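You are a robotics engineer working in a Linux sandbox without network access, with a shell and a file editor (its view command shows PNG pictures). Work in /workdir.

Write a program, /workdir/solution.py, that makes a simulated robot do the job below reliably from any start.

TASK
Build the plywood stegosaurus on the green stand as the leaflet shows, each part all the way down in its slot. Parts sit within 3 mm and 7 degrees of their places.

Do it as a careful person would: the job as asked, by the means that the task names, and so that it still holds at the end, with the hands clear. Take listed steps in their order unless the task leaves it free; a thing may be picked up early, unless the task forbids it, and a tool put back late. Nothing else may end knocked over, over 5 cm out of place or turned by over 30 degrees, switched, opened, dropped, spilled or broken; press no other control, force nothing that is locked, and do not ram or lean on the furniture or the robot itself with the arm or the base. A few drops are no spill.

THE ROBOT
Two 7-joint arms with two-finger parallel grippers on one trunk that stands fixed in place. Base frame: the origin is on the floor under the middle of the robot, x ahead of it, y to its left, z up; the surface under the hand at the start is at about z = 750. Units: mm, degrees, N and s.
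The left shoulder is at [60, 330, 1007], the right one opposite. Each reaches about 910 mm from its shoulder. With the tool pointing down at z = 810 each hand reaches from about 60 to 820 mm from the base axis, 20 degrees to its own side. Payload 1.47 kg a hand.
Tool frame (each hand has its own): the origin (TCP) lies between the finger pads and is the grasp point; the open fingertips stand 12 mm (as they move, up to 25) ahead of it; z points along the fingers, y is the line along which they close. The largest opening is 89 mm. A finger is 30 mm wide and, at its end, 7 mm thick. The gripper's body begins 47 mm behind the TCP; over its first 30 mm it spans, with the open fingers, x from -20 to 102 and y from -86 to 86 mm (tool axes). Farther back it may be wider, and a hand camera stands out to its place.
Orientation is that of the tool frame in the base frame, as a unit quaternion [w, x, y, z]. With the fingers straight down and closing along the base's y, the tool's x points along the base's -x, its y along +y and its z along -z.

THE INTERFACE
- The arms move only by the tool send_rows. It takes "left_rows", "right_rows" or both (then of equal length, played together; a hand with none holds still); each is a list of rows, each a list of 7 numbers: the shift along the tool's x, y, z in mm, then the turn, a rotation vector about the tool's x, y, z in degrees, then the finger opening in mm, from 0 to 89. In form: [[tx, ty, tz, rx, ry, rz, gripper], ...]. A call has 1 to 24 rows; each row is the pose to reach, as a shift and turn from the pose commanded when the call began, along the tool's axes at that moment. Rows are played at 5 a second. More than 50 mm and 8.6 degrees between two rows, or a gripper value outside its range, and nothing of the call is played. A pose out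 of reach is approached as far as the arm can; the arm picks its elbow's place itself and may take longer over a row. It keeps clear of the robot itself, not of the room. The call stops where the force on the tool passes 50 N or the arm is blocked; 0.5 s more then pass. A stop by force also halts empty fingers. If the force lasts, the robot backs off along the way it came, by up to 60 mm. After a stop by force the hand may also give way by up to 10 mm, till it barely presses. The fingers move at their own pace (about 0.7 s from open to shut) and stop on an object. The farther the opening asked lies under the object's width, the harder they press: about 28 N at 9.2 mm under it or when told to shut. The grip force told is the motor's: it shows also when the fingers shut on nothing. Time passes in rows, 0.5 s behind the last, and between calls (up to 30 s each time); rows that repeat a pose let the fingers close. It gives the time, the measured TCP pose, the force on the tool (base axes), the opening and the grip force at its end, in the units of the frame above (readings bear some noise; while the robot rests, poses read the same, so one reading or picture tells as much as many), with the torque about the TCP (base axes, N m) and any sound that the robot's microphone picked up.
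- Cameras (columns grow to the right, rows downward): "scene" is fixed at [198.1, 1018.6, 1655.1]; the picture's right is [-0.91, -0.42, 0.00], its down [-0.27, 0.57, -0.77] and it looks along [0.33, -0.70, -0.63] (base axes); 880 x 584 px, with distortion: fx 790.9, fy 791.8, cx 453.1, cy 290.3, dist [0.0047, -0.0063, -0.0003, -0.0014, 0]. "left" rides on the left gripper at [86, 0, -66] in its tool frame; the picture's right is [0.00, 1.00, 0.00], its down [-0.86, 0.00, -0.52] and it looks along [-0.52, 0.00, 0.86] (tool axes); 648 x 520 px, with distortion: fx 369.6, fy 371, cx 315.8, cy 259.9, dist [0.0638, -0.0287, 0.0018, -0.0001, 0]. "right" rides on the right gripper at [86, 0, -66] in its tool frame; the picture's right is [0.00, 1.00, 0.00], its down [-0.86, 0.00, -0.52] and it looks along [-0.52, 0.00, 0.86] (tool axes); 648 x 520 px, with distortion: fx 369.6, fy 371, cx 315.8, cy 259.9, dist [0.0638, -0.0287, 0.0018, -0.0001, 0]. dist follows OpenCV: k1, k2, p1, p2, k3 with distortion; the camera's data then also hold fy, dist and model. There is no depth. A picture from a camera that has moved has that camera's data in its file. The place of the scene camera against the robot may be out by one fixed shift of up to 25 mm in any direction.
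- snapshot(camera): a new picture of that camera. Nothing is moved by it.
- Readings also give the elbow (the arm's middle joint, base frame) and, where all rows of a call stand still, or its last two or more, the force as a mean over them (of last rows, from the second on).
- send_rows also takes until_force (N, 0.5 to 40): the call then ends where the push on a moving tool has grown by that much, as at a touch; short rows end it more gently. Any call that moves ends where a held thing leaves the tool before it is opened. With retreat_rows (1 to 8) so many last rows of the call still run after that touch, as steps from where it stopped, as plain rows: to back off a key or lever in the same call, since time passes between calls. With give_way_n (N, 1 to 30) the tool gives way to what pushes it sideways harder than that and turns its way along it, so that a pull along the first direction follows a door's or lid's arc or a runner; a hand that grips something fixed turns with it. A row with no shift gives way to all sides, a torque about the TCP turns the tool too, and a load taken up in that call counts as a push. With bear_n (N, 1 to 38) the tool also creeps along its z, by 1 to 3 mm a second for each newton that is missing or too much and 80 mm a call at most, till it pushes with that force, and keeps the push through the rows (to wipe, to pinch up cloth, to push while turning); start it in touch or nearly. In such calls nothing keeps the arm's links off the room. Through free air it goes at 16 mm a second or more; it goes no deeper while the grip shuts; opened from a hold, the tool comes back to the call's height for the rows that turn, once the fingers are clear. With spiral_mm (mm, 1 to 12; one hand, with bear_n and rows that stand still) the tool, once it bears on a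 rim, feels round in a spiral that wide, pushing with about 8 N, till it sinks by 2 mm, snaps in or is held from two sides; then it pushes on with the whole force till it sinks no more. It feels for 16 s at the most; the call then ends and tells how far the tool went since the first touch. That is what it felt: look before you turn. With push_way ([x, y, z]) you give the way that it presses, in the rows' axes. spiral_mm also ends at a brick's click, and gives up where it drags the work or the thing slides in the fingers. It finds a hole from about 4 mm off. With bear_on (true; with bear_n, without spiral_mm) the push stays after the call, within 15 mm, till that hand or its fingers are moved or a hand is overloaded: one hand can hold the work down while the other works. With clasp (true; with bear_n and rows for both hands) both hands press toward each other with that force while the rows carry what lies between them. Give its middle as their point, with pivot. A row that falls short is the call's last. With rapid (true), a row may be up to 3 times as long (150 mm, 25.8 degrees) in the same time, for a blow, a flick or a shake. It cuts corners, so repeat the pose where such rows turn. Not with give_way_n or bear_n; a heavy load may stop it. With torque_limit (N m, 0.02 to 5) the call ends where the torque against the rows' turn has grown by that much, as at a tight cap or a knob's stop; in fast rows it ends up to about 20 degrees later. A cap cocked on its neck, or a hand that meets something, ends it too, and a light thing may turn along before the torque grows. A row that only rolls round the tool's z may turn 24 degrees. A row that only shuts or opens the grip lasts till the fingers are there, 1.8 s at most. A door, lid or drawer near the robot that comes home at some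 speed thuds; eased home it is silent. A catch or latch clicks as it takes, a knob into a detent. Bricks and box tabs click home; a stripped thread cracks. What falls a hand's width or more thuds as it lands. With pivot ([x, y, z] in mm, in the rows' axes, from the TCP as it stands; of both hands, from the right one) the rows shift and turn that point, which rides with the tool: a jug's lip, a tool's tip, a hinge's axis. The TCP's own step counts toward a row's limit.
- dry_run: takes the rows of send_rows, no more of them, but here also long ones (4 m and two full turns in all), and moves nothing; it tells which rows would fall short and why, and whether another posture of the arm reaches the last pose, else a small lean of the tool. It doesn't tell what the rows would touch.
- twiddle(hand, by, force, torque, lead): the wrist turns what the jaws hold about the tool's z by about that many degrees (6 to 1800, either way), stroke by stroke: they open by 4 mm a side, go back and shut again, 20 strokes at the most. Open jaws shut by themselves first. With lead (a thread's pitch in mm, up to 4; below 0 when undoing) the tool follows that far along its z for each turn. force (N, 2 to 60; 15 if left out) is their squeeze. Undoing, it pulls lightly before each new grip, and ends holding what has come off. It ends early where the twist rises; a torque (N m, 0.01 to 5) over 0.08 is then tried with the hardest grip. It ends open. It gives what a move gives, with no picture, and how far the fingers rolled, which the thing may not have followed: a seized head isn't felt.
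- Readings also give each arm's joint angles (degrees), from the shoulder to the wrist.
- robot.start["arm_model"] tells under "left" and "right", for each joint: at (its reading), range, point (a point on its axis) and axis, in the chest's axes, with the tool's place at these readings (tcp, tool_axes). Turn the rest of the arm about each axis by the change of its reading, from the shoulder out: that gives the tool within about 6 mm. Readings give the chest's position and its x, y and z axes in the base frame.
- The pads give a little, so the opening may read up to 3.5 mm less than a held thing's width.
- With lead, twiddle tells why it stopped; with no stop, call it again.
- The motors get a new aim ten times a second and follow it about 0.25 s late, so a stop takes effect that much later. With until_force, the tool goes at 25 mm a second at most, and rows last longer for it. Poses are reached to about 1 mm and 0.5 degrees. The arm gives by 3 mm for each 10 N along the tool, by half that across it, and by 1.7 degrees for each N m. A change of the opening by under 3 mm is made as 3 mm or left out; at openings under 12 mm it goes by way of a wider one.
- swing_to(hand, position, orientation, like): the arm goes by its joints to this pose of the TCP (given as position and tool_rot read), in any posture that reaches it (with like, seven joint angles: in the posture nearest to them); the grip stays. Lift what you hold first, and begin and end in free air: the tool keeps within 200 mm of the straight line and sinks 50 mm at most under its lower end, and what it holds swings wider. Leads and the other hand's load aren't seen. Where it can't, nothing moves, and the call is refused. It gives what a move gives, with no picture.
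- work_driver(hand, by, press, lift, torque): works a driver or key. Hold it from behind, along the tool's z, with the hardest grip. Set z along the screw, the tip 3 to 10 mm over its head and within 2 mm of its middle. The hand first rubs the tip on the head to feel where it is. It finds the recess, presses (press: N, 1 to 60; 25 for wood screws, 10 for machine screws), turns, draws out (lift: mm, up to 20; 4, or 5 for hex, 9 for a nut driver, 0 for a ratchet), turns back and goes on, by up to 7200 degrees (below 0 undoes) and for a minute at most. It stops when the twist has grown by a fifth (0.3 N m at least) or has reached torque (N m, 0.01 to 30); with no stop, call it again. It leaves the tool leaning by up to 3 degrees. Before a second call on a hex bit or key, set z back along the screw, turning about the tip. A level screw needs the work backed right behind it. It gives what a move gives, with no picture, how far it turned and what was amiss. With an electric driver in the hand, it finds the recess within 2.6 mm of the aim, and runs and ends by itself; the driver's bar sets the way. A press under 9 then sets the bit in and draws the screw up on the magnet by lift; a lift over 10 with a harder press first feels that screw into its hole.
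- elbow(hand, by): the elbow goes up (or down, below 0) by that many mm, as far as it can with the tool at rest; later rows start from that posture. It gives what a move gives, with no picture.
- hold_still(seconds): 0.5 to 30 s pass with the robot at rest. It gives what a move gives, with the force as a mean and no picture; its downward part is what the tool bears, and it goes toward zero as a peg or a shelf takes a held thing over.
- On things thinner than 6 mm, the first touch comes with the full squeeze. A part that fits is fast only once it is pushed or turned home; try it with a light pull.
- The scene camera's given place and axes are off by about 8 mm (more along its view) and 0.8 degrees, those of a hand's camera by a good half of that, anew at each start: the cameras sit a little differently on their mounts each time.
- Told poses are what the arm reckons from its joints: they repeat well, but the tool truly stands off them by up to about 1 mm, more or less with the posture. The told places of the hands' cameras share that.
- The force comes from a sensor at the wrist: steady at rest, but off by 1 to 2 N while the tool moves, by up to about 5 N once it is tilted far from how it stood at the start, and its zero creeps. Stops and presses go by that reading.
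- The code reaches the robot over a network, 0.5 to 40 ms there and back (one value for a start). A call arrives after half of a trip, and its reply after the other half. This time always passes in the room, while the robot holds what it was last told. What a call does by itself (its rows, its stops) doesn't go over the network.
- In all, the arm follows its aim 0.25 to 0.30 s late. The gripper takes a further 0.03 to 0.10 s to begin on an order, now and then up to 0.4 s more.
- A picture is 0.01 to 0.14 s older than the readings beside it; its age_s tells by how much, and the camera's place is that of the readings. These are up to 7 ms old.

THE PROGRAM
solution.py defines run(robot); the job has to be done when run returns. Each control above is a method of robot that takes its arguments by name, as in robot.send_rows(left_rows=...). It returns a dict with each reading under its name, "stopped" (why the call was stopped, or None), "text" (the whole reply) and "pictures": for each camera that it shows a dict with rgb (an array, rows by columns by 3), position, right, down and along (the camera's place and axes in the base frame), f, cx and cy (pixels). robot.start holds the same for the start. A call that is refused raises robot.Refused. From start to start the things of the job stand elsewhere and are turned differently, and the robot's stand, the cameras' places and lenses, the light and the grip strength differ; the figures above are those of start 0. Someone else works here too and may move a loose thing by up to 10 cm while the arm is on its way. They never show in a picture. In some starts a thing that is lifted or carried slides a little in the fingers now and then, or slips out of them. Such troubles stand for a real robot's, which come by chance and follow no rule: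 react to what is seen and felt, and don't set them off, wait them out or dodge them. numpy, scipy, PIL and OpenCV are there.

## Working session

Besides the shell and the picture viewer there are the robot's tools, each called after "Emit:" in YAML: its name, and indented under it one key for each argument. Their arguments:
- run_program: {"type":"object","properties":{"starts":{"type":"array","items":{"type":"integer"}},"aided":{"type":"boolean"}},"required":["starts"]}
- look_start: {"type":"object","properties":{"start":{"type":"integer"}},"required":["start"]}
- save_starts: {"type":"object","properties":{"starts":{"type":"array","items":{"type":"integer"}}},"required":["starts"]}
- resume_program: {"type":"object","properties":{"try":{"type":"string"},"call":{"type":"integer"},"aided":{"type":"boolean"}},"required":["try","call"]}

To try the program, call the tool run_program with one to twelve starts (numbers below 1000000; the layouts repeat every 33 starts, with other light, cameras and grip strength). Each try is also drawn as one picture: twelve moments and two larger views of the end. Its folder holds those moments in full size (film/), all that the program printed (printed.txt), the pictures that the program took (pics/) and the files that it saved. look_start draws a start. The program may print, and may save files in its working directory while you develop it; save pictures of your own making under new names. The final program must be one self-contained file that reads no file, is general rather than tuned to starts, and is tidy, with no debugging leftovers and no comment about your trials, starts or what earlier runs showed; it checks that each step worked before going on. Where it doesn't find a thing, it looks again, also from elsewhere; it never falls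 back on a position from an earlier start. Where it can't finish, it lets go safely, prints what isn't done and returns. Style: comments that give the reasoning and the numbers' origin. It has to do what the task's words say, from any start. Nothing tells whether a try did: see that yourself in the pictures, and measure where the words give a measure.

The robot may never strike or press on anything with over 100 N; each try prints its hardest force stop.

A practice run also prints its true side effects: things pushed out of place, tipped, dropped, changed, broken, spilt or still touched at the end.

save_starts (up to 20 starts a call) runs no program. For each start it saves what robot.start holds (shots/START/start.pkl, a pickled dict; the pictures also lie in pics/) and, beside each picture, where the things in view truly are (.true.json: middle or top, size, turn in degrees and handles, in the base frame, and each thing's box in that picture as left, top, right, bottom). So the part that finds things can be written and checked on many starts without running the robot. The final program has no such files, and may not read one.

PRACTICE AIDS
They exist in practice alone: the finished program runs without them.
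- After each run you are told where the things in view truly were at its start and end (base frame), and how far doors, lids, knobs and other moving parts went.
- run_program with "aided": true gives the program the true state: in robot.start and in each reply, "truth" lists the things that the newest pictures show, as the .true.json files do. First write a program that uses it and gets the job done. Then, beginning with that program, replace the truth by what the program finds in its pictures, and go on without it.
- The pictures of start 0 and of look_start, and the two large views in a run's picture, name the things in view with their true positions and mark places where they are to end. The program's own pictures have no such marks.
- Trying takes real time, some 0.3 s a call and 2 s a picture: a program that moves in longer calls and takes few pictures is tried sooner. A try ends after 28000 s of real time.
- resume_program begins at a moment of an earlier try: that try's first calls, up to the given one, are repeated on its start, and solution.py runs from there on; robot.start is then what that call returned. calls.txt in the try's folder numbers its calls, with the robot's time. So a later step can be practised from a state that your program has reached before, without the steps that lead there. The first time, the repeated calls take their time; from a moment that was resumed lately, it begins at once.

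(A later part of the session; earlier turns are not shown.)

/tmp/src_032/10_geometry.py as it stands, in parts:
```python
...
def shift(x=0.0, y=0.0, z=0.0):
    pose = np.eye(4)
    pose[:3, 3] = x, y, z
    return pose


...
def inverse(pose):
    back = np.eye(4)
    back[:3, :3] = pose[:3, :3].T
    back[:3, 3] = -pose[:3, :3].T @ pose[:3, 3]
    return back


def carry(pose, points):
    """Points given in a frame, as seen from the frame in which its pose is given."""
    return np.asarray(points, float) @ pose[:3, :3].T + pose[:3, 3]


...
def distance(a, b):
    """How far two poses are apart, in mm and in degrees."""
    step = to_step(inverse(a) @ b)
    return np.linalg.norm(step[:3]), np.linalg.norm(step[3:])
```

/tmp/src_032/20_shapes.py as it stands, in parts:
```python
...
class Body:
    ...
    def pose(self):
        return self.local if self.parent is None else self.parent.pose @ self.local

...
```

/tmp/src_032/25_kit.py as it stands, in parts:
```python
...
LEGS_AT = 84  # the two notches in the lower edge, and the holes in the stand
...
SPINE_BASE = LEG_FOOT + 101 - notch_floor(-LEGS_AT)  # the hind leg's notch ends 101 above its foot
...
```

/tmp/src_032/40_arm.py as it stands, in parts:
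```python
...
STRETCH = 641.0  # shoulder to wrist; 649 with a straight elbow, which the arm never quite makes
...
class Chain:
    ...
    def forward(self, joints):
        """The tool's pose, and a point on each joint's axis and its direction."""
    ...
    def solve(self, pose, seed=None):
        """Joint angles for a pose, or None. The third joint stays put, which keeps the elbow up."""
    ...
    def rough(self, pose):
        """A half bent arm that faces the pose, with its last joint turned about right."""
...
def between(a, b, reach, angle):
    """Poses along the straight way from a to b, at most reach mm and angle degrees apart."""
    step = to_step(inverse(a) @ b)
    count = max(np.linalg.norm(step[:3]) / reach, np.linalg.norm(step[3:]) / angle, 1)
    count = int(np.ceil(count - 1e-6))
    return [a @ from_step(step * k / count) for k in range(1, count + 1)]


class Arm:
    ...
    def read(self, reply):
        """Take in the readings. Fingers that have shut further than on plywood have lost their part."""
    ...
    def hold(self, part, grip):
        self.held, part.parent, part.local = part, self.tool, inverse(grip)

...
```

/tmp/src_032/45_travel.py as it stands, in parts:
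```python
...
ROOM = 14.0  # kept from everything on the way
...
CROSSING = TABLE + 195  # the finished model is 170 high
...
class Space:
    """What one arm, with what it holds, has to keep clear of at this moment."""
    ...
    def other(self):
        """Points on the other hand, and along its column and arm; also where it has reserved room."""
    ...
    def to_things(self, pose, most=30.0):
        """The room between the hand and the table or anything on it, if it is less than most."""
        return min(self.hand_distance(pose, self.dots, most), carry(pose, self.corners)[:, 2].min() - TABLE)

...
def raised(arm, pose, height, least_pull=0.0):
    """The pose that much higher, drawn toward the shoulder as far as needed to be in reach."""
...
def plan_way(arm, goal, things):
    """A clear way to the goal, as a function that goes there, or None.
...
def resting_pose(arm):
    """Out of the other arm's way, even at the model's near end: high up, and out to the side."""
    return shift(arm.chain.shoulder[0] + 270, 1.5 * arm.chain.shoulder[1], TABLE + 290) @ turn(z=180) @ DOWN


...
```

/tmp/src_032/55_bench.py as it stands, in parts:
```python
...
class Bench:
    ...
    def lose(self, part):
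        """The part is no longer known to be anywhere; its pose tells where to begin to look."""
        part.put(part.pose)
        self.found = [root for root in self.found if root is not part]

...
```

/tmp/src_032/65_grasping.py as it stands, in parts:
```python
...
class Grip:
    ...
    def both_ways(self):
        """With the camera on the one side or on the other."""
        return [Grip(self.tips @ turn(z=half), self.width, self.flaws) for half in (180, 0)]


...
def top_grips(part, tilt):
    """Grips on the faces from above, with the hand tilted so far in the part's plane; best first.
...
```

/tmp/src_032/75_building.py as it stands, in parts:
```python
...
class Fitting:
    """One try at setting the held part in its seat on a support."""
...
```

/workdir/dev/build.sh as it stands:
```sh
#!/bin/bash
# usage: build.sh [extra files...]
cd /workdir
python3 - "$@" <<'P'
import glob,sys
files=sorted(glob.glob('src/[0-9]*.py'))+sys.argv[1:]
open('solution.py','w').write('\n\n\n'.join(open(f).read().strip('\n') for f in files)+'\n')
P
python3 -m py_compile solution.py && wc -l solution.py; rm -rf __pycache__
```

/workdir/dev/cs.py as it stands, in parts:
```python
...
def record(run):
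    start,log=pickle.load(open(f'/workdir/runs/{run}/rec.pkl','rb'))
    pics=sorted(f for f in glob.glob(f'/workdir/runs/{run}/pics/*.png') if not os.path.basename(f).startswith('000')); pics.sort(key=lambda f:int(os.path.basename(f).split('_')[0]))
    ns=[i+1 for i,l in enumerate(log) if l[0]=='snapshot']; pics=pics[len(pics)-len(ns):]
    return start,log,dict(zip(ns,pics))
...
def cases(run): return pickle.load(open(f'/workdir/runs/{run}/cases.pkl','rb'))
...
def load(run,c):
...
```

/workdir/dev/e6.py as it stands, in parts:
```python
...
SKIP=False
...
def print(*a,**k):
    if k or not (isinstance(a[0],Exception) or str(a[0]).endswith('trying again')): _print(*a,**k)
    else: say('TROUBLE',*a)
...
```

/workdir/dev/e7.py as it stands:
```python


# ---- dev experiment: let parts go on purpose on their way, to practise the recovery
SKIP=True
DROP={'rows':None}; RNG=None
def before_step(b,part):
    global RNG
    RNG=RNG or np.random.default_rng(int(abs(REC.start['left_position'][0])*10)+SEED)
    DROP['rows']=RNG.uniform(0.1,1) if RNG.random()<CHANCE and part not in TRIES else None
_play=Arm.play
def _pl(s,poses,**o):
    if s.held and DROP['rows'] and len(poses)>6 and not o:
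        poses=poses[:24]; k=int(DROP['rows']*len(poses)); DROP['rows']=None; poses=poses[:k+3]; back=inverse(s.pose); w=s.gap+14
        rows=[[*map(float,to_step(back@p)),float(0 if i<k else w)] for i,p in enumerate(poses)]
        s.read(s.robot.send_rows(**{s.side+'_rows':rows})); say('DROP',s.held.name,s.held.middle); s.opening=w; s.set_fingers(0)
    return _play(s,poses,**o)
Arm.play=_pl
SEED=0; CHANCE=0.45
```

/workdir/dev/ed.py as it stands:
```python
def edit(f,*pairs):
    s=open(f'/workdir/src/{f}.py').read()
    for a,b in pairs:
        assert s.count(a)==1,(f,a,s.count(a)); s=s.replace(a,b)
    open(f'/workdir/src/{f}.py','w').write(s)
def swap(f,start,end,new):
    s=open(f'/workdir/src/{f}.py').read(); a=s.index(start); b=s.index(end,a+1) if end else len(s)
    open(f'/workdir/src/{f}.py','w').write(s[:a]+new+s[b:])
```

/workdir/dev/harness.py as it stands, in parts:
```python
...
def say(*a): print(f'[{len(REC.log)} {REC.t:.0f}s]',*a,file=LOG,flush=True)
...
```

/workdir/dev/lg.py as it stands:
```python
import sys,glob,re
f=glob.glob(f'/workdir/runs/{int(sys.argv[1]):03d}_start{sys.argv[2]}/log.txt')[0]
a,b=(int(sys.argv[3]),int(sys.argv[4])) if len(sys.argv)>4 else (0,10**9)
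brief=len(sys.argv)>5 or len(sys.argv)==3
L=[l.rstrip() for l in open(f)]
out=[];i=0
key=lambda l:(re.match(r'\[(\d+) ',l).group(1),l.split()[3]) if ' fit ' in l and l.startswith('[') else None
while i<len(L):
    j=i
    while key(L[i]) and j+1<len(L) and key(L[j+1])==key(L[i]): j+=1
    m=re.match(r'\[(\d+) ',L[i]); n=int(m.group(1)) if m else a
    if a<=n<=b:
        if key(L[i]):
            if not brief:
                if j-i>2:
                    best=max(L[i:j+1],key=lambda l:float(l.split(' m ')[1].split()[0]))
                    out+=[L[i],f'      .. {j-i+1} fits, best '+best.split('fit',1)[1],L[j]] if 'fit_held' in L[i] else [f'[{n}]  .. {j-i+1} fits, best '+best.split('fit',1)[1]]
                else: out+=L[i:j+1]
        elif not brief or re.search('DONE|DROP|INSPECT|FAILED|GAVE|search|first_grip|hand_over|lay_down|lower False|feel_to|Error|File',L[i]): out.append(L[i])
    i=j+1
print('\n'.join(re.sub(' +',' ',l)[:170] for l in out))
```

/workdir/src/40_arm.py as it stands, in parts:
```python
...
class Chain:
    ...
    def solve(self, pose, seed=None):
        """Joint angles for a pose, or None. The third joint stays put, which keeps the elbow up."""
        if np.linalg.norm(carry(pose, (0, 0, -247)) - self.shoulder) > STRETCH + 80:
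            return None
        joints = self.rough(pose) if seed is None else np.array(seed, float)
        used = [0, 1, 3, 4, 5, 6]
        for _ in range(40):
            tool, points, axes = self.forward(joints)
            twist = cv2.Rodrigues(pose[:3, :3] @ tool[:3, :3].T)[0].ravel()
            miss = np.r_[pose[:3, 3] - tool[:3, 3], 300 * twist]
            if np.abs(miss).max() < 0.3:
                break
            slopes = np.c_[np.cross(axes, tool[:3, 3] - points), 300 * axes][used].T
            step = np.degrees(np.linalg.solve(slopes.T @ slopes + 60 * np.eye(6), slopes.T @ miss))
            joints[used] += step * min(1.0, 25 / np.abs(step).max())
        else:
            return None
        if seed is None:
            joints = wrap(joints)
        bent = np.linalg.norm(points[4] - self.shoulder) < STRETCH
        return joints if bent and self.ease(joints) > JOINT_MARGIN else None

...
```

View /workdir/pics/a.png

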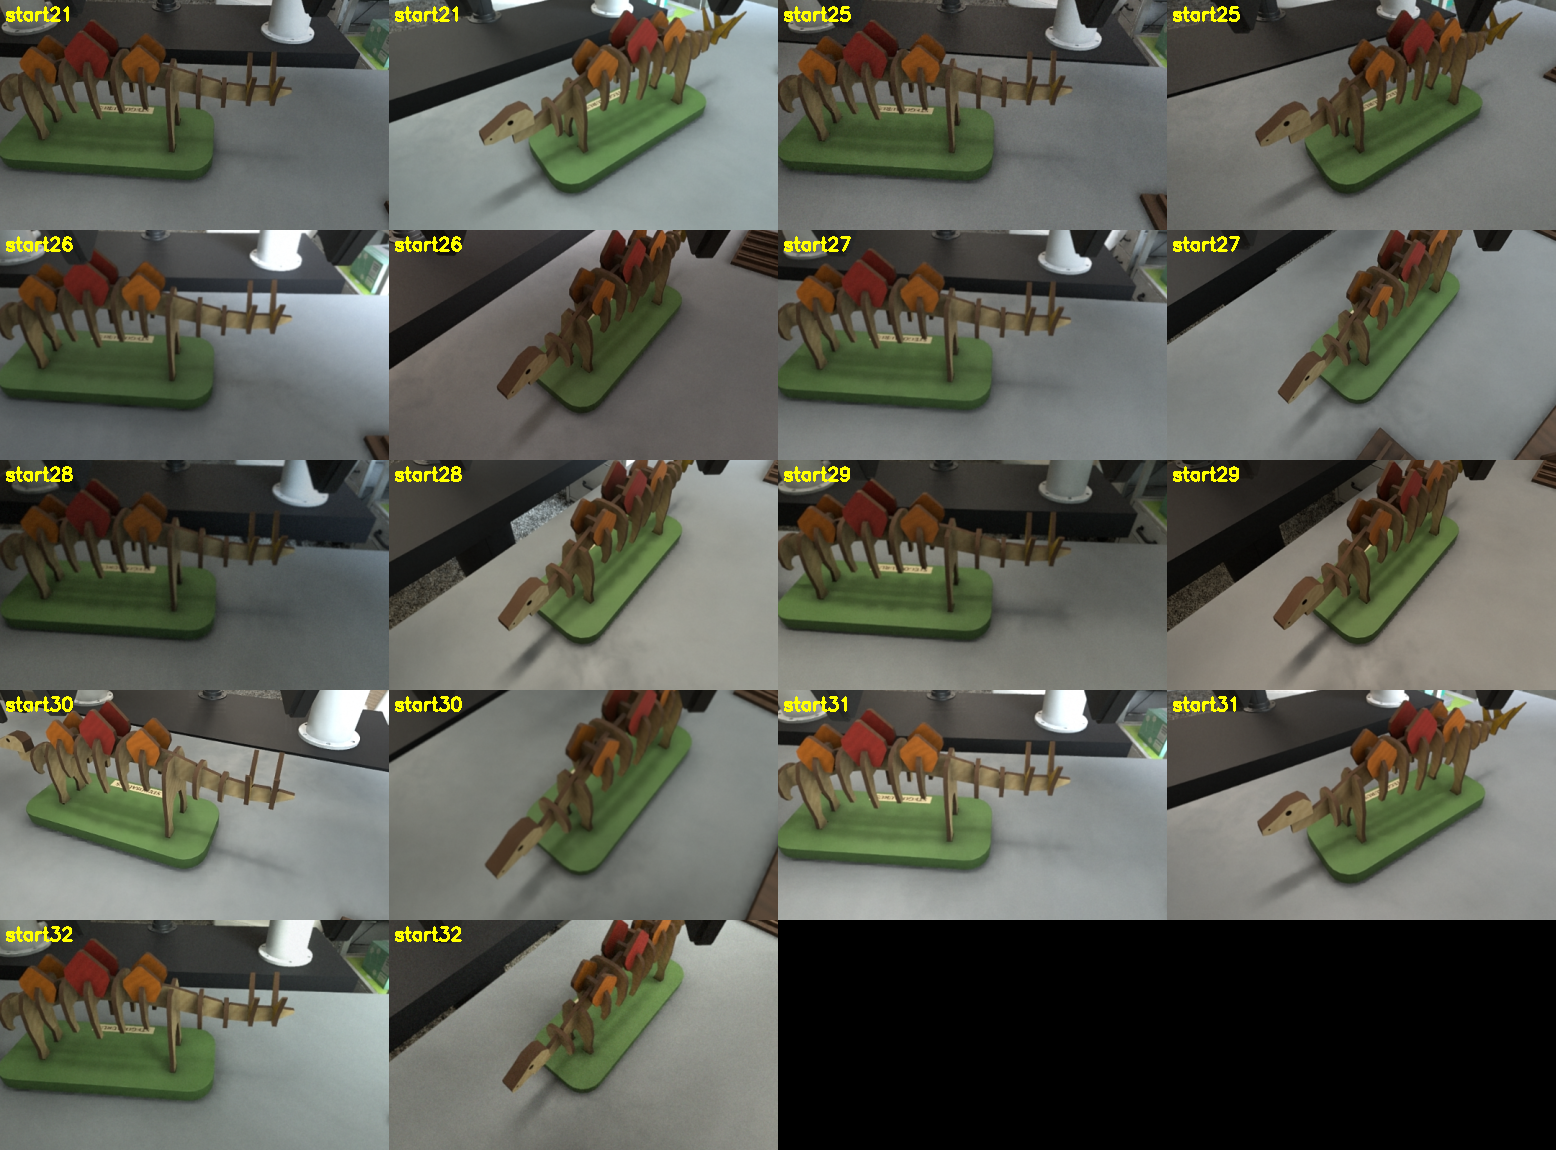

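```bash
cd /workdir && awk -F'[][ ]' '$2>=218 && $2<=262' runs/032_start28/log.txt | cut -c1-170 | head -14; python3 dev/lg.py 032 28 228 247 | cut -c1-200
```

```text
[223 320s]     fit check 1 holder [-0.45 -2.86 -0.    0.    0.    0.14] m 0.84 n159
[223 320s]     fit sight 1 backbone [ 0.36 -0.05 -0.07 -0.08  0.01 -0.06] m 0.96 n428
[223 320s]   sight  cpu 0.5
[223 320s]   direct_grip left [ 0.    0.   45.89] z[ 0.  0. -1.] x[1. 0. 0.] w5 lean 10 cpu 1.0
[235 339s]   pick gap 4.9 cpu 0.4
[239 346s]   wriggle_out False left [ 13.9  68.5   0.7  25.9  -0.8  85.3 -84.8] cpu 0.1
[239 346s] TROUBLE the left hand didn't get through; trying again
[240 348s]   wriggle_out False left [ 13.9  68.7   1.2  24.   -1.2  87.1 -84.6] cpu 0.1
[240 348s] TROUBLE the left hand didn't get through; trying again
[241 349s]   wriggle_out False left [ 14.1  72.    0.3  17.1  -0.4  90.7 -84.8] cpu 0.1
[241 349s] TROUBLE the left hand didn't get through; trying again
[242 350s]   wriggle_out False left [ 14.1  67.6   0.3  22.6  -0.4  89.6 -84.8] cpu 0.1
[242 350s] TROUBLE the left hand didn't get through; trying again
[242 350s] GAVE UP the backbone hasn't gone into its place
[235 339s] pick gap 4.9 cpu 0.4
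[239 346s] wriggle_out False left [ 13.9 68.5 0.7 25.9 -0.8 85.3 -84.8] cpu 0.1
[239 346s] TROUBLE the left hand didn't get through; trying again
[240 348s] wriggle_out False left [ 13.9 68.7 1.2 24. -1.2 87.1 -84.6] cpu 0.1
[240 348s] TROUBLE the left hand didn't get through; trying again
[241 349s] wriggle_out False left [ 14.1 72. 0.3 17.1 -0.4 90.7 -84.8] cpu 0.1
[241 349s] TROUBLE the left hand didn't get through; trying again
[242 350s] wriggle_out False left [ 14.1 67.6 0.3 22.6 -0.4 89.6 -84.8] cpu 0.1
[242 350s] TROUBLE the left hand didn't get through; trying again
[242 350s] GAVE UP the backbone hasn't gone into its place
[242 350s] TROUBLE the backbone hasn't gone into its place
[243 352s] wriggle_out False left [ 14.1 63.8 0.2 28.4 -0.3 87.5 -84.8] cpu 0.1
[243 352s] lay_down FAILED there is no room to lay the backbone down
[243 352s] TROUBLE there is no room to lay the backbone down
[245 357s] wriggle_out True left [ 19.8 6.5 -3.4 82.8 -0.2 77.7 -32.8] cpu 0.0
```

```bash
cd /workdir && cat dev/lg.py; grep -n "^def " dev/cs.py; python3 - <<'E'
import pickle,numpy as np
np.set_printoptions(precision=1,suppress=True,linewidth=200)
st,log=pickle.load(open('runs/032_start28/rec.pkl','rb'))
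for i in range(231,248):
    n,kw,r=log[i]
    if isinstance(r,str): print(i,n,'REFUSED',r[:150]); continue
    if 'left_position' not in r: print(i,n); continue
    rows=kw.get('left_rows')
    print(i,n,(len(rows),np.array(rows[-1])) if rows else list(kw),np.array(r['left_position']),np.array(r['left_joint angles']),np.array(r['left_contact_force']),r['stopped'])
print(log[238][2]['text'][:600])
E
```

```text
import sys,glob,re
f=glob.glob(f'/workdir/runs/{int(sys.argv[1]):03d}_start{sys.argv[2]}/log.txt')[0]
a,b=(int(sys.argv[3]),int(sys.argv[4])) if len(sys.argv)>4 else (0,10**9)
brief=len(sys.argv)>5 or len(sys.argv)==3
L=[l.rstrip() for l in open(f)]
out=[];i=0
key=lambda l:(re.match(r'\[(\d+) ',l).group(1),l.split()[3]) if ' fit ' in l and l.startswith('[') else None
while i<len(L):
    j=i
    while key(L[i]) and j+1<len(L) and key(L[j+1])==key(L[i]): j+=1
    m=re.match(r'\[(\d+) ',L[i]); n=int(m.group(1)) if m else a
    if a<=n<=b:
        if key(L[i]):
            if not brief:
                if j-i>2:
                    best=max(L[i:j+1],key=lambda l:float(l.split(' m ')[1].split()[0]))
                    out+=[L[i],f'      .. {j-i+1} fits, best '+best.split('fit',1)[1],L[j]] if 'fit_held' in L[i] else [f'[{n}]  .. {j-i+1} fits, best '+best.split('fit',1)[1]]
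                else: out+=L[i:j+1]
        elif not brief or re.search('DONE|DROP|INSPECT|FAILED|GAVE|search|first_grip|hand_over|lay_down|lower False|feel_to|Error|File',L[i]): out.append(L[i])
    i=j+1
print('\n'.join(re.sub(' +',' ',l)[:170] for l in out))
5:def record(run):
11:def cases(run): return pickle.load(open(f'/workdir/runs/{run}/cases.pkl','rb'))
12:def pick_case(run,who,n): return [c for c in cases(run) if c['who']==who and c['n']==n][0]
13:def picture(run,n):
15:def load(run,c):
37:def refit(views,A): return Fit(views,A['bodies'],A['scene'],A['free'],*A['a'],**dict(A['k']))
38:def zoom(e,part,label='',size=600,least=50):
42:def view_at(run,b,n):
47:def evpic(v,slab,scene):
50:def P(T): return np.r_[T[:3,3],to_step(turn(z=-heading(T))@T)[3:5],heading(T)]
51:def steps_of(b):
53:def shots(run,ns,cols=3,scale=1.0,out='a',crop=None):
60:def calls(run,a,b):
231 send_rows (2, array([-0.3,  9.5, -1.6, -0. ,  0.5, -0.1, 20. ])) [783.6 150.7 831.9] [ 13.7  59.9   1.   50.6  -2.   59.5 -83.7] [ 0.7 -0.7  0.4] None
232 send_rows (1, array([0., 0., 0., 0., 0., 0., 0.])) [783.6 150.9 832.1] [ 13.6  59.8   1.1  50.6  -2.   59.6 -83.7] [ 1.  -0.7  0.7] None
233 send_rows (7, array([  0.1,  27.4,  -5.3, -10.1,  -0.1,   0.1,   0. ])) [756.2 154.9 833. ] [ 13.6  67.8   1.6  33.2  -1.5  79.1 -84. ] [ 0.4 -0.5  0. ] None
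234 send_rows (2, array([ -0. ,   0.2, -14.6,   0. ,   0.1,   0.2,   0. ])) [756.  155.2 847.1] [ 13.7  69.3   1.6  28.1  -1.6  82.7 -84.1] [ 0.4 -0.4 -0.5] None
235 send_rows ['right_rows'] [756.1 155.3 847.1] [ 13.7  69.4   1.6  27.9  -1.6  82.8 -84.1] [ 0.5 -0.4 -0.4] None
236 swing_to ['hand', 'position', 'orientation', 'like'] [756.  155.2 847.1] [ 13.7  69.5   1.6  27.8  -1.6  82.9 -84.1] [ 0.3 -0.1 -0.3] None
237 send_rows ['right_rows'] [756.1 155.3 847.1] [ 13.7  69.5   1.6  27.8  -1.6  82.9 -84.1] [ 0.3 -0.3 -0.6] None
238 send_rows (9, array([  -0.2,    0.2, -135. ,    0. ,    0. ,    0. ,    0. ])) [754.9 155.7 869.5] [ 13.9  68.5   0.7  25.9  -0.8  85.3 -84.8] [ 0.  -0.5  0.1] None
239 send_rows (7, array([  -0.2,   -0.4, -105. ,    0. ,    0. ,    0. ,    0. ])) [753.2 155.5 879. ] [ 13.9  68.7   1.2  24.   -1.2  87.1 -84.6] [ 0.4 -0.4 -0.3] None
240 send_rows (7, array([  -0. ,   -0.3, -105. ,    0. ,    0. ,    0. ,    0. ])) [751.5 156.2 884.7] [ 14.1  72.    0.3  17.1  -0.4  90.7 -84.8] [ 0.5 -0.4 -0.3] None
241 send_rows (6, array([ -0.2,  -0.4, -90. ,   0. ,   0. ,   0. ,   0. ])) [749.6 156.8 900.4] [ 14.1  67.6   0.3  22.6  -0.4  89.6 -84.8] [ 0.3 -0.5 -0.3] None
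242 send_rows (5, array([ -0.1,  -0.3, -75. ,   0. ,   0. ,   0. ,   0. ])) [747.2 156.9 906.9] [ 14.1  63.8   0.2  28.4  -0.3  87.5 -84.8] [ 0.3 -0.5 -0.4] None
243 send_rows (5, array([ -0.1,  -0.3, -75. ,   0. ,   0. ,   0. ,   0. ])) [745.7 157.6 921.5] [ 14.   65.8   0.5  22.4  -0.5  91.2 -84.8] [ 0.4 -0.6 -0.5] None
244 swing_to ['hand', 'position', 'orientation', 'like'] [ 593.4  172.7 1149.8] [ 19.8   6.5  -3.4  82.8  -0.2  77.7 -32.8] [ 0.2 -0.6 -0.3] None
245 send_rows (11, array([-429.3,   -1.4,   32.2,   -2.5,  -13.1,  -49. ,    0. ])) [ 330.3  494.9 1039.9] [ -7.4 -33.8 -18.5 133.6 -10.   79.1 -20.9] [ 0.3 -0.5 -0.1] None
246 send_rows (12, array([218.3, 293.2,  40.4,  -7.2, -23. , -34.9,   0. ])) [ 548.6  201.2 1001. ] [ 5.6 20.3  1.7 84.7 15.3 92.9 41.1] [ 0.5 -0.2  0.1] None
247 hold_still ['seconds'] [548.1 201.7 999.9] [ 5.6 20.4  1.7 84.8 15.3 92.8 41.1] [ 0.1 -0.4 -0.2] None
t: 346.1
left_position: [754.9, 155.7, 869.5]
left_tool_rot: [0.002, -0.649, 0.76, -0.001]
left_contact_force: [0.0, -0.5, 0.1]
left_wrist_torque: [0.08, -0.02, 0.01]
left_finger_gap: 4.9
left_gripper_force: 21.0
left_joint angles: [13.9, 68.5, 0.7, 25.9, -0.8, 85.3, -84.8]
left_elbow: [343.0, 259.0, 1065.0]
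left hand out of reach, approached as far as the arm can: row 2 (row 2: the arm is stretched; short by 8.0 mm and 0.0 degrees)
right_position: [330.5, -494.2, 1040.1]
right_tool_rot: [0.0, 1.0, 0.0, -0.001]
right_contact_force: [-0.1, 0.4, 0.0]
right_wrist_torque: [-0.06, -0.02, 0.0]
right
```

```bash
cd /workdir && sed -n 1,36p dev/cs.py; cat > /tmp/t28.py <<'E'
exec(open('/workdir/dev/cs.py').read())
run='032_start28'
c=[c for c in cases(run) if c['n']<=236][-1]; print(c['who'],c['n'])
E
OMP_NUM_THREADS=1 python3 /tmp/t28.py
```

```text
"""exec: C=cases(run); b,views,args=load(run,case)"""
exec(open('/workdir/dev/lib.py').read())
import functools as _ft
@_ft.cache
def record(run):
    start,log=pickle.load(open(f'/workdir/runs/{run}/rec.pkl','rb'))
    pics=sorted(f for f in glob.glob(f'/workdir/runs/{run}/pics/*.png') if not os.path.basename(f).startswith('000')); pics.sort(key=lambda f:int(os.path.basename(f).split('_')[0]))
    ns=[i+1 for i,l in enumerate(log) if l[0]=='snapshot']; pics=pics[len(pics)-len(ns):]
    return start,log,dict(zip(ns,pics))
@_ft.cache
def cases(run): return pickle.load(open(f'/workdir/runs/{run}/cases.pkl','rb'))
def pick_case(run,who,n): return [c for c in cases(run) if c['who']==who and c['n']==n][0]
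def picture(run,n):
    start,log,pics=record(run); (p,)=log[n-1][2]['pictures'].values(); return dict(p,rgb=cv2.imread(pics[n])[:,:,::-1].copy())
def load(run,c):
    start,log,pics=record(run)
    class R: pass
    r=R(); r.start=start; b=Bench(r); views=[]
    if c['leaflet']: b.leaflet=Body('leaflet',leaflet_slabs(c['leaflet'][1]),local=c['leaflet'][0])
    def B(i):
        if i is None: return None
        return {'stand':lambda:b.stand,'leaflet':lambda:b.leaflet,'rack':lambda:b.racks[i[1]],'part':lambda:b.parts[i[1]],'tool':lambda:b.arms[i[1]].tool,'mount':lambda:b.arms[i[1]].mount,'view':lambda:views[i[1]].tool}[i[0]]()
    for n,(pose,j,gap,held,mount) in c['arms'].items():
        a=b.arms[n]; a.pose=pose; a.tool.local=pose; a.joints=j; a.gap=gap; a.held=B(held); a.mount.local=mount.copy()
    for (side,n,gap,opose,ogap),told,tool in c['views']:
        a=b.arms[side]; v=View(picture(run,n),told,a.mount); v.tool.local=tool.copy(); v.n=n; v.side=side
        keep=a.gap,a.other.gap; a.gap,a.other.gap=gap,ogap
        v.hands=[a.shape(v.tool,own=True),a.other.shape(Body('tool',local=opose))]; a.gap,a.other.gap=keep; views.append(v)
    for i,(p,local) in c['bodies'].items(): B(i).parent=B(p) if p is None or p[0]!='other' else None; B(i).local=local.copy()
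    b.found=[B(i) for i in c['found']]
    A=dict(c['args'])
    for k in('bodies','scene'):
        if k in A: A[k]=[B(i) for i in A[k]]
    if 'free' in A: A['free']={B(i):l for i,l in A['free'].items()}
    if 'part' in A: A['part']=B(A['part'])
    return b,views,A
check 228
```

```bash
cd /workdir && cat dev/lib.py | head -8 | cut -c1-200; cat > /tmp/t28.py <<'E'
exec(open('/workdir/dev/cs.py').read())
run='032_start28'
c=[c for c in cases(run) if c['n']<=236][-1]
b,views,A=load(run,c); start,log,_=record(run)
arm=b.arms['left']; part=[p for p in b.parts if p.name=='backbone'][0]; root=part.parent
arm.read(log[233][2]); arm.other.read(log[237][2])
g=[g for g in top_grips(part,0)][0].both_ways()
grip=min(g,key=lambda g:distance(part.pose@g.tool,arm.pose)[1])
want=arm.pose@inverse(grip.tool); print('drawn',want[:3,3]-part.pose[:3,3]); root.local=shift(*(want[:2,3]-part.pose[:2,3]))@root.local
b.lose(part); arm.hold(part,grip.tool); arm.read(log[237][2])
sp=Space(arm,b.obstacles); room=min(ROOM,sp.to_things(arm.pose)-1.5); print('room',room)
st=lambda j: np.linalg.norm(arm.chain.forward(j)[1][4]-arm.chain.shoulder)
print('stretch now',st(arm.joints), 'model err',arm.chain.forward(arm.joints)[0][:3,3]-arm.pose[:3,3], arm.chain.solve(arm.pose),arm.chain.solve(arm.pose,arm.joints))
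needed=max(CROSSING-carry(arm.pose,sp.corners)[:,2].min(),0)
for extra,pull in ((0,0),(50,0),(40,90),(120,0),(120,160),(200,80)):
    high=raised(arm,arm.pose,needed+extra,pull); j=arm.joints; out=[]
    for p in between(arm.pose,high,20,8):
        jj=arm.chain.solve(p,j); out.append('%s/%.0f'%('X' if jj is None else '%.0f'%st(jj),sp.to_things(p))); j=j if jj is None else jj
    print(extra,pull,(high[:3,3]-arm.pose[:3,3]).round(),out[:8])
E
OMP_NUM_THREADS=1 python3 /tmp/t28.py
```

```text
import glob, json, sys, os, time, pickle
for _f in sorted(glob.glob("/workdir/src/[0-9]*.py")) if not os.environ.get("SRC") else [os.environ["SRC"]]:
    exec(compile(open(_f).read().split("import pickle, time, traceback")[0],_f,'exec'),globals())
np.set_printoptions(precision=2,suppress=True,linewidth=170)
NOMINAL=from_axes([86.4,0,-65.6],[[0,1,0],[-0.856,0,-0.517],[-0.517,0,0.856]])
def loadpic(path):
    d=json.load(open(path[:-4]+'.json')); d['rgb']=cv2.imread(path)[:,:,::-1].copy(); return d
def picpath(run,n): return sorted(glob.glob(f'/workdir/runs/{run:03d}_*/pics/{n:03d}_[lr]*.png'))[0]
drawn [-39.08   4.98   0.4 ]
room -2.2899132952514005
stretch now 648.2112622304293 model err [-0.03  0.12 -0.43] None None
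0 0 [-65.  16. 169.] ['X/-2', '640/-2', '637/13', '634/30', '632/30', '630/30', '629/30', '628/30']
50 0 [-85.  21. 219.] ['X/-1', '639/-2', '636/17', '633/30', '631/30', '629/30', '628/30', '628/30']
40 90 [-87.  22. 209.] ['X/-1', '639/-1', '635/15', '632/30', '629/30', '627/30', '625/30', '624/30']
120 0 [-168.   42.  289.] ['640/-2', '633/4', '627/19', '621/30', '616/30', '611/30', '607/30', '603/30']
120 160 [-155.   39.  289.] ['X/-2', '635/3', '629/17', '624/30', '619/30', '615/30', '612/30', '609/30']
200 80 [-221.   55.  369.] ['640/-2', '633/4', '626/19', '620/30', '615/30', '610/30', '605/30', '601/30']
```

```bash
cd /workdir && python3 - <<'E'
exec(open('dev/ed.py').read())
edit('40_arm',
('''        """Joint angles for a pose, or None. The third joint stays put, which keeps the elbow up."""
''','''        """Joint angles for a pose, or None. The third joint stays put, which keeps the elbow up.

        From a seed that is stretched too far already, any step back counts as in reach.
        """
'''),
('''        used = [0, 1, 3, 4, 5, 6]
        for _ in range(40):
            tool, points, axes = self.forward(joints)
''','''        used, stretches = [0, 1, 3, 4, 5, 6], []
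        for _ in range(40):
            tool, points, axes = self.forward(joints)
            stretches.append(np.linalg.norm(points[4] - self.shoulder))
'''),
('''        bent = np.linalg.norm(points[4] - self.shoulder) < STRETCH
''','''        bent = stretches[-1] < max(STRETCH, stretches[0] - 1)
'''))
E
cat >> /tmp/t28.py <<'E'
print(plan_way(arm,resting_pose(arm),b.obstacles))
goal=shift(z=80)@b.stand.pose@shift(z=SPINE_BASE)@grip.tool
print(plan_way(arm,goal,b.obstacles))
ch=arm.chain; print('rough stretch',st(ch.rough(arm.pose)))
E
OMP_NUM_THREADS=1 python3 /tmp/t28.py; python3 - <<'E'
import glob,json,numpy as np
out=[]
for n in range(33):
    for f in glob.glob(f'/workdir/shots/{n}/pics/*.true.json'):
        d=json.load(open(f)); d=d if isinstance(d,list) else d.get('things',d)
        for t in d:
            if t.get('name')=='backbone': out.append((n,tuple(t['middle'][:2])))
r=sorted({(round(min(np.hypot(x-60,y-330),np.hypot(x-60,y+330))),n) for n,(x,y) in out})
print(r[-8:],len(r))
E
```

```text
drawn [-39.08   4.98   0.4 ]
room -2.2899132952514005
stretch now 648.2112622304293 model err [-0.03  0.12 -0.43] None None
0 0 [-65.  16. 169.] ['644/-2', '640/-2', '637/13', '634/30', '632/30', '630/30', '629/30', '628/30']
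50 0 [-85.  21. 219.] ['643/-1', '639/-2', '636/17', '633/30', '631/30', '629/30', '628/30', '628/30']
40 90 [-87.  22. 209.] ['643/-1', '639/-1', '635/15', '632/30', '629/30', '627/30', '625/30', '624/30']
120 0 [-168.   42.  289.] ['640/-2', '633/4', '627/19', '621/30', '616/30', '611/30', '607/30', '603/30']
120 160 [-155.   39.  289.] ['641/-2', '635/3', '629/17', '624/30', '619/30', '615/30', '612/30', '609/30']
200 80 [-221.   55.  369.] ['640/-2', '633/4', '626/19', '620/30', '615/30', '610/30', '605/30', '601/30']
<function plan_way.<locals>.<lambda> at 0x7f879ed00400>
<function plan_way.<locals>.<lambda> at 0x7f879ed000e0>
rough stretch 471.73515329090594
[] 0
```

```bash
cd /workdir && cat > dev/e9.py <<'E'
# ---- dev experiment: miss the slot on purpose once, for parts beyond the legs
MISSED=set(); _lw=Fitting.lower
def _lw2(S,f):
    if S.support.name=='backbone' and abs(S.seat[0,3])>LEGS_AT and S.part not in MISSED and RNG.random()<0.35:
        MISSED.add(S.part); off=RNG.choice((-1,1))*RNG.uniform(1.5,2.5); ax=RNG.integers(2); say('DROP miss %.1f ax%d'%(off,ax),S.part.name)
        S.error=shift(*(off*S.support.pose[:3,ax]))@S.error
    return _lw(S,f)
Fitting.lower=_lw2
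CHANCE=0.25; SEED=5; SKIP=False
E
dev/build.sh dev/harness.py dev/dump.py dev/e6.py dev/e7.py dev/e9.py
```

```text
2682 solution.py
```

Emit:
run_program:
  starts: [28,3,7,12,17,22]

```text
start 28: the program ran to its end; ended at 3349 s after 2287 calls; force stops 0; side effects: none; picture: runs/033_start28/film.png
truly, at the start (base frame, mm): model stand middle [622.0, 125.0, 760.0], turned -87.0 degrees; hind leg frame middle [760.0, 544.0, 815.0], turned 3.0 degrees; foreleg frame middle [764.0, 464.0, 808.0], turned 3.0 degrees; short rib middle [582.0, 415.0, 787.0], turned 3.0 degrees; small back plate middle [686.0, -147.0, 779.0], turned -101.0 degrees; small back plate middle [721.0, -235.0, 779.0], turned -101.0 degrees; plain rib middle [668.0, 539.0, 790.0], turned 3.0 degrees; long rib middle [762.0, 504.0, 796.0], turned 3.0 degrees; large back plate middle [672.0, -226.0, 784.0], turned -101.0 degrees; large back plate middle [785.0, -166.0, 784.0], turned -101.0 degrees; plain rib middle [766.0, 424.0, 790.0], turned 3.0 degrees; short rib middle [670.0, 499.0, 787.0], turned 3.0 degrees; small back plate middle [736.0, -157.0, 779.0], turned -101.0 degrees; small back plate middle [770.0, -244.0, 779.0], turned -101.0 degrees; wide bone ring middle [580.0, 455.0, 777.0], turned 3.0 degrees; wide bone ring middle [674.0, 419.0, 777.0], turned 3.0 degrees
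truly, at the end (base frame, mm): model stand middle [439.0, 10.0, 760.0], turned -89.0 degrees; hind leg frame middle [438.0, 94.0, 817.0], turned 1.0 degrees; foreleg frame middle [440.0, -74.0, 810.0], turned 1.0 degrees; short rib middle [440.0, -45.0, 851.0], turned 1.0 degrees; small back plate middle [424.0, 66.0, 886.0], turned -89.0 degrees; small back plate middle [452.0, 67.0, 886.0], turned -90.0 degrees; plain rib middle [439.0, 38.0, 856.0], turned 1.0 degrees; long rib middle [439.0, 10.0, 853.0], turned -2.0 degrees; large back plate middle [425.0, 11.0, 894.0], turned -93.0 degrees; large back plate middle [453.0, 10.0, 894.0], turned -90.0 degrees; plain rib middle [439.0, -18.0, 853.0], turned 1.0 degrees; short rib middle [438.0, 67.0, 859.0], turned 0.0 degrees; small back plate middle [426.0, -46.0, 878.0], turned 91.0 degrees; small back plate middle [454.0, -45.0, 878.0], turned -89.0 degrees; wide bone ring middle [437.0, 126.0, 849.0], turned 1.0 degrees; wide bone ring middle [441.0, -104.0, 829.0], turned -179.0 degrees
The stegosaurus is built.
real 3677 cpu 548

start 3: the program ran to its end; ended at 2139 s after 1549 calls; force stops 0; side effects: none; picture: runs/033_start3/film.png
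truly, at the start (base frame, mm): model stand middle [550.0, 85.0, 760.0], turned 14.0 degrees; hind leg frame middle [716.0, 489.0, 815.0], turned 3.0 degrees; foreleg frame middle [720.0, 409.0, 808.0], turned 3.0 degrees; short rib middle [538.0, 361.0, 787.0], turned 3.0 degrees; small back plate middle [646.0, -223.0, 779.0], turned -91.0 degrees; small back plate middle [694.0, -304.0, 779.0], turned -91.0 degrees; plain rib middle [624.0, 485.0, 790.0], turned 3.0 degrees; long rib middle [718.0, 449.0, 796.0], turned 3.0 degrees; large back plate middle [644.0, -303.0, 784.0], turned -91.0 degrees; large back plate middle [746.0, -225.0, 784.0], turned -91.0 degrees; plain rib middle [722.0, 369.0, 790.0], turned 3.0 degrees; short rib middle [626.0, 445.0, 787.0], turned 3.0 degrees; small back plate middle [696.0, -224.0, 779.0], turned -91.0 degrees; small back plate middle [744.0, -305.0, 779.0], turned -91.0 degrees; wide bone ring middle [536.0, 401.0, 777.0], turned 3.0 degrees; wide bone ring middle [630.0, 365.0, 777.0], turned 3.0 degrees
truly, at the end (base frame, mm): model stand middle [451.0, 21.0, 760.0], turned -90.0 degrees; hind leg frame middle [452.0, 105.0, 817.0], turned 0.0 degrees; foreleg frame middle [451.0, -63.0, 810.0], turned 0.0 degrees; short rib middle [451.0, -35.0, 851.0], turned -1.0 degrees; small back plate middle [438.0, 77.0, 886.0], turned -91.0 degrees; small back plate middle [466.0, 77.0, 886.0], turned -91.0 degrees; plain rib middle [451.0, 49.0, 856.0], turned 0.0 degrees; long rib middle [451.0, 21.0, 853.0], turned 0.0 degrees; large back plate middle [438.0, 21.0, 894.0], turned 90.0 degrees; large back plate middle [465.0, 21.0, 894.0], turned -92.0 degrees; plain rib middle [451.0, -7.0, 853.0], turned 0.0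 degrees; short rib middle [452.0, 77.0, 859.0], turned -1.0 degrees; small back plate middle [437.0, -35.0, 878.0], turned -90.0 degrees; small back plate middle [465.0, -35.0, 878.0], turned -91.0 degrees; wide bone ring middle [452.0, 137.0, 849.0], turned 180.0 degrees; wide bone ring middle [451.0, -93.0, 829.0], turned -1.0 degrees
The stegosaurus is built.
real 2261 cpu 284

start 7: the program ran to its end; ended at 2044 s after 1464 calls; force stops 2, the hardest at 54 N; side effects: none; picture: runs/033_start7/film.png
truly, at the start (base frame, mm): model stand middle [501.0, 81.0, 760.0], turned -60.0 degrees; hind leg frame middle [698.0, 488.0, 815.0], turned 5.0 degrees; foreleg frame middle [704.0, 409.0, 808.0], turned 5.0 degrees; short rib middle [524.0, 354.0, 787.0], turned 5.0 degrees; small back plate middle [572.0, -203.0, 779.0], turned -80.0 degrees; small back plate middle [635.0, -273.0, 779.0], turned -80.0 degrees; plain rib middle [606.0, 481.0, 790.0], turned 5.0 degrees; long rib middle [701.0, 449.0, 796.0], turned 5.0 degrees; large back plate middle [586.0, -282.0, 784.0], turned -80.0 degrees; large back plate middle [671.0, -186.0, 784.0], turned -80.0 degrees; plain rib middle [708.0, 369.0, 790.0], turned 5.0 degrees; short rib middle [609.0, 441.0, 787.0], turned 5.0 degrees; small back plate middle [622.0, -194.0, 779.0], turned -80.0 degrees; small back plate middle [685.0, -264.0, 779.0], turned -80.0 degrees; wide bone ring middle [521.0, 394.0, 777.0], turned 5.0 degrees; wide bone ring middle [616.0, 361.0, 777.0], turned 5.0 degrees
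truly, at the end (base frame, mm): model stand middle [397.0, 63.0, 760.0], turned -88.0 degrees; hind leg frame middle [395.0, 147.0, 817.0], turned 2.0 degrees; foreleg frame middle [401.0, -21.0, 810.0], turned 2.0 degrees; short rib middle [399.0, 7.0, 851.0], turned 4.0 degrees; small back plate middle [382.0, 118.0, 886.0], turned -88.0 degrees; small back plate middle [410.0, 119.0, 886.0], turned -88.0 degrees; plain rib middle [397.0, 90.0, 856.0], turned 2.0 degrees; long rib middle [397.0, 63.0, 853.0], turned 1.0 degrees; large back plate middle [383.0, 63.0, 894.0], turned -88.0 degrees; large back plate middle [412.0, 63.0, 894.0], turned -89.0 degrees; plain rib middle [398.0, 34.0, 853.0], turned 2.0 degrees; short rib middle [396.0, 119.0, 859.0], turned 2.0 degrees; small back plate middle [385.0, 5.0, 878.0], turned -87.0 degrees; small back plate middle [413.0, 8.0, 878.0], turned -86.0 degrees; wide bone ring middle [394.0, 178.0, 849.0], turned 2.0 degrees; wide bone ring middle [401.0, -51.0, 829.0], turned 2.0 degrees
The stegosaurus is built.
real 2105 cpu 300

start 12: the program ran to its end; ended at 2712 s after 1979 calls; force stops 0; side effects: none; picture: runs/033_start12/film.png
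truly, at the start (base frame, mm): model stand middle [530.0, -21.0, 760.0], turned 143.0 degrees; hind leg frame middle [711.0, 477.0, 815.0], turned -5.0 degrees; foreleg frame middle [704.0, 397.0, 808.0], turned -5.0 degrees; short rib middle [517.0, 375.0, 787.0], turned -5.0 degrees; small back plate middle [605.0, -240.0, 779.0], turned -105.0 degrees; small back plate middle [632.0, -331.0, 779.0], turned -105.0 degrees; plain rib middle [620.0, 486.0, 790.0], turned -5.0 degrees; long rib middle [708.0, 437.0, 796.0], turned -5.0 degrees; large back plate middle [584.0, -317.0, 784.0], turned -105.0 degrees; large back plate middle [701.0, -266.0, 784.0], turned -105.0 degrees; plain rib middle [700.0, 358.0, 790.0], turned -5.0 degrees; short rib middle [616.0, 446.0, 787.0], turned -5.0 degrees; small back plate middle [653.0, -253.0, 779.0], turned -105.0 degrees; small back plate middle [680.0, -344.0, 779.0], turned -105.0 degrees; wide bone ring middle [521.0, 414.0, 777.0], turned -5.0 degrees; wide bone ring middle [609.0, 366.0, 777.0], turned -5.0 degrees
truly, at the end (base frame, mm): model stand middle [444.0, 25.0, 760.0], turned -88.0 degrees; hind leg frame middle [441.0, 109.0, 817.0], turned 2.0 degrees; foreleg frame middle [446.0, -59.0, 810.0], turned 2.0 degrees; short rib middle [445.0, -31.0, 851.0], turned 2.0 degrees; small back plate middle [427.0, 80.0, 886.0], turned -88.0 degrees; small back plate middle [456.0, 81.0, 886.0], turned -88.0 degrees; plain rib middle [442.0, 53.0, 856.0], turned 2.0 degrees; long rib middle [443.0, 25.0, 853.0], turned -178.0 degrees; large back plate middle [429.0, 24.0, 894.0], turned -88.0 degrees; large back plate middle [457.0, 26.0, 894.0], turned -87.0 degrees; plain rib middle [444.0, -3.0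, 853.0], turned -178.0 degrees; short rib middle [441.0, 81.0, 859.0], turned 2.0 degrees; small back plate middle [431.0, -32.0, 878.0], turned -88.0 degrees; small back plate middle [459.0, -31.0, 878.0], turned 92.0 degrees; wide bone ring middle [440.0, 141.0, 849.0], turned 2.0 degrees; wide bone ring middle [447.0, -89.0, 829.0], turned 2.0 degrees
The stegosaurus is built.
real 2771 cpu 359

start 17: the program ran to its end; ended at 5328 s after 3310 calls; force stops 0; side effects: dino tail2 on the floor; picture: runs/033_start17/film.png
truly, at the start (base frame, mm): model stand middle [530.0, 22.0, 760.0], turned -142.0 degrees; hind leg frame middle [739.0, 484.0, 815.0], turned 4.0 degrees; foreleg frame middle [744.0, 405.0, 808.0], turned 4.0 degrees; short rib middle [563.0, 353.0, 787.0], turned 4.0 degrees; small back plate middle [600.0, -222.0, 779.0], turned -86.0 degrees; small back plate middle [655.0, -299.0, 779.0], turned -86.0 degrees; plain rib middle [647.0, 479.0, 790.0], turned 4.0 degrees; long rib middle [742.0, 445.0, 796.0], turned 4.0 degrees; large back plate middle [605.0, -302.0, 784.0], turned -86.0 degrees; large back plate middle [700.0, -215.0, 784.0], turned -86.0 degrees; plain rib middle [747.0, 365.0, 790.0], turned 4.0 degrees; short rib middle [650.0, 439.0, 787.0], turned 4.0 degrees; small back plate middle [650.0, -219.0, 779.0], turned -86.0 degrees; small back plate middle [705.0, -295.0, 779.0], turned -86.0 degrees; wide bone ring middle [561.0, 393.0, 777.0], turned 4.0 degrees; wide bone ring middle [655.0, 359.0, 777.0], turned 4.0 degrees
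truly, at the end (base frame, mm): model stand middle [437.0, 36.0, 760.0], turned -86.0 degrees; hind leg frame middle [432.0, 120.0, 817.0], turned 4.0 degrees; foreleg frame middle [443.0, -48.0, 810.0], turned 4.0 degrees; short rib middle [441.0, -20.0, 851.0], turned -176.0 degrees; small back plate middle [600.0, -222.0, 779.0], turned -86.0 degrees; small back plate middle [655.0, -299.0, 779.0], turned -86.0 degrees; plain rib middle [435.0, 64.0, 856.0], turned 4.0 degrees; long rib middle [437.0, 36.0, 853.0], turned 4.0 degrees; large back plate middle [605.0, -302.0, 784.0], turned -86.0 degrees; large back plate middle [700.0, -215.0, 784.0], turned -86.0 degrees; plain rib middle [439.0, 8.0, 853.0], turned 4.0 degrees; short rib middle [433.0, 92.0, 859.0], turned 4.0 degrees; small back plate middle [650.0, -219.0, 779.0], turned -86.0 degrees; small back plate middle [705.0, -295.0, 779.0], turned -86.0 degrees; wide bone ring middle [429.0, 152.0, 849.0], turned 4.0 degrees; wide bone ring middle [445.0, -78.0, 829.0], turned 4.0 degrees
Not in place: narrow ring, spike fork, spike fork, large plate, large plate, small plate, small plate, small plate, small plate, skull
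real 4503 cpu 1208

start 22: the program ran to its end; ended at 5077 s after 2794 calls; force stops 0; side effects: none; picture: runs/033_start22/film.png
truly, at the start (base frame, mm): model stand middle [492.0, 183.0, 760.0], turned 173.0 degrees; hind leg frame middle [728.0, 537.0, 815.0], turned -1.0 degrees; foreleg frame middle [727.0, 457.0, 808.0], turned -1.0 degrees; short rib middle [542.0, 419.0, 787.0], turned -1.0 degrees; small back plate middle [577.0, -176.0, 779.0], turned -111.0 degrees; small back plate middle [595.0, -269.0, 779.0], turned -111.0 degrees; plain rib middle [636.0, 538.0, 790.0], turned -1.0 degrees; long rib middle [727.0, 497.0, 796.0], turned -1.0 degrees; large back plate middle [548.0, -251.0, 784.0], turned -111.0 degrees; large back plate middle [670.0, -212.0, 784.0], turned -111.0 degrees; plain rib middle [726.0, 417.0, 790.0], turned -1.0 degrees; short rib middle [635.0, 498.0, 787.0], turned -1.0 degrees; small back plate middle [624.0, -194.0, 779.0], turned -111.0 degrees; small back plate middle [641.0, -287.0, 779.0], turned -111.0 degrees; wide bone ring middle [543.0, 459.0, 777.0], turned -1.0 degrees; wide bone ring middle [634.0, 418.0, 777.0], turned -1.0 degrees
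truly, at the end (base frame, mm): model stand middle [432.0, 41.0, 760.0], turned -92.0 degrees; hind leg frame middle [436.0, 125.0, 817.0], turned -2.0 degrees; foreleg frame middle [429.0, -45.0, 810.0], turned -2.0 degrees; short rib middle [429.0, -21.0, 854.0], turned -2.0 degrees; small back plate middle [421.0, 88.0, 899.0], turned -94.0 degrees; small back plate middle [449.0, 86.0, 899.0], turned -93.0 degrees; plain rib middle [433.0, 63.0, 866.0], turned -2.0 degrees; long rib middle [432.0, 35.0, 861.0], turned 0.0 degrees; large back plate middle [418.0, 31.0, 901.0], turned -90.0 degrees; large back plate middle [446.0, 31.0, 902.0], turned -90.0 degrees; plain rib middle [431.0, 7.0, 858.0], turned -3.0 degrees; short rib middle [435.0, 90.0, 872.0], turned -4.0 degrees; small back plate middle [415.0, -23.0, 881.0], turned 87.0 degrees; small back plate middle [443.0, -24.0, 881.0], turned 88.0 degrees; wide bone ring middle [437.0, 151.0, 868.0], turned -3.0 degrees; wide bone ring middle [427.0, -76.0, 827.0], turned 177.0 degrees
Not in place: skull
real 6145 cpu 1918
```

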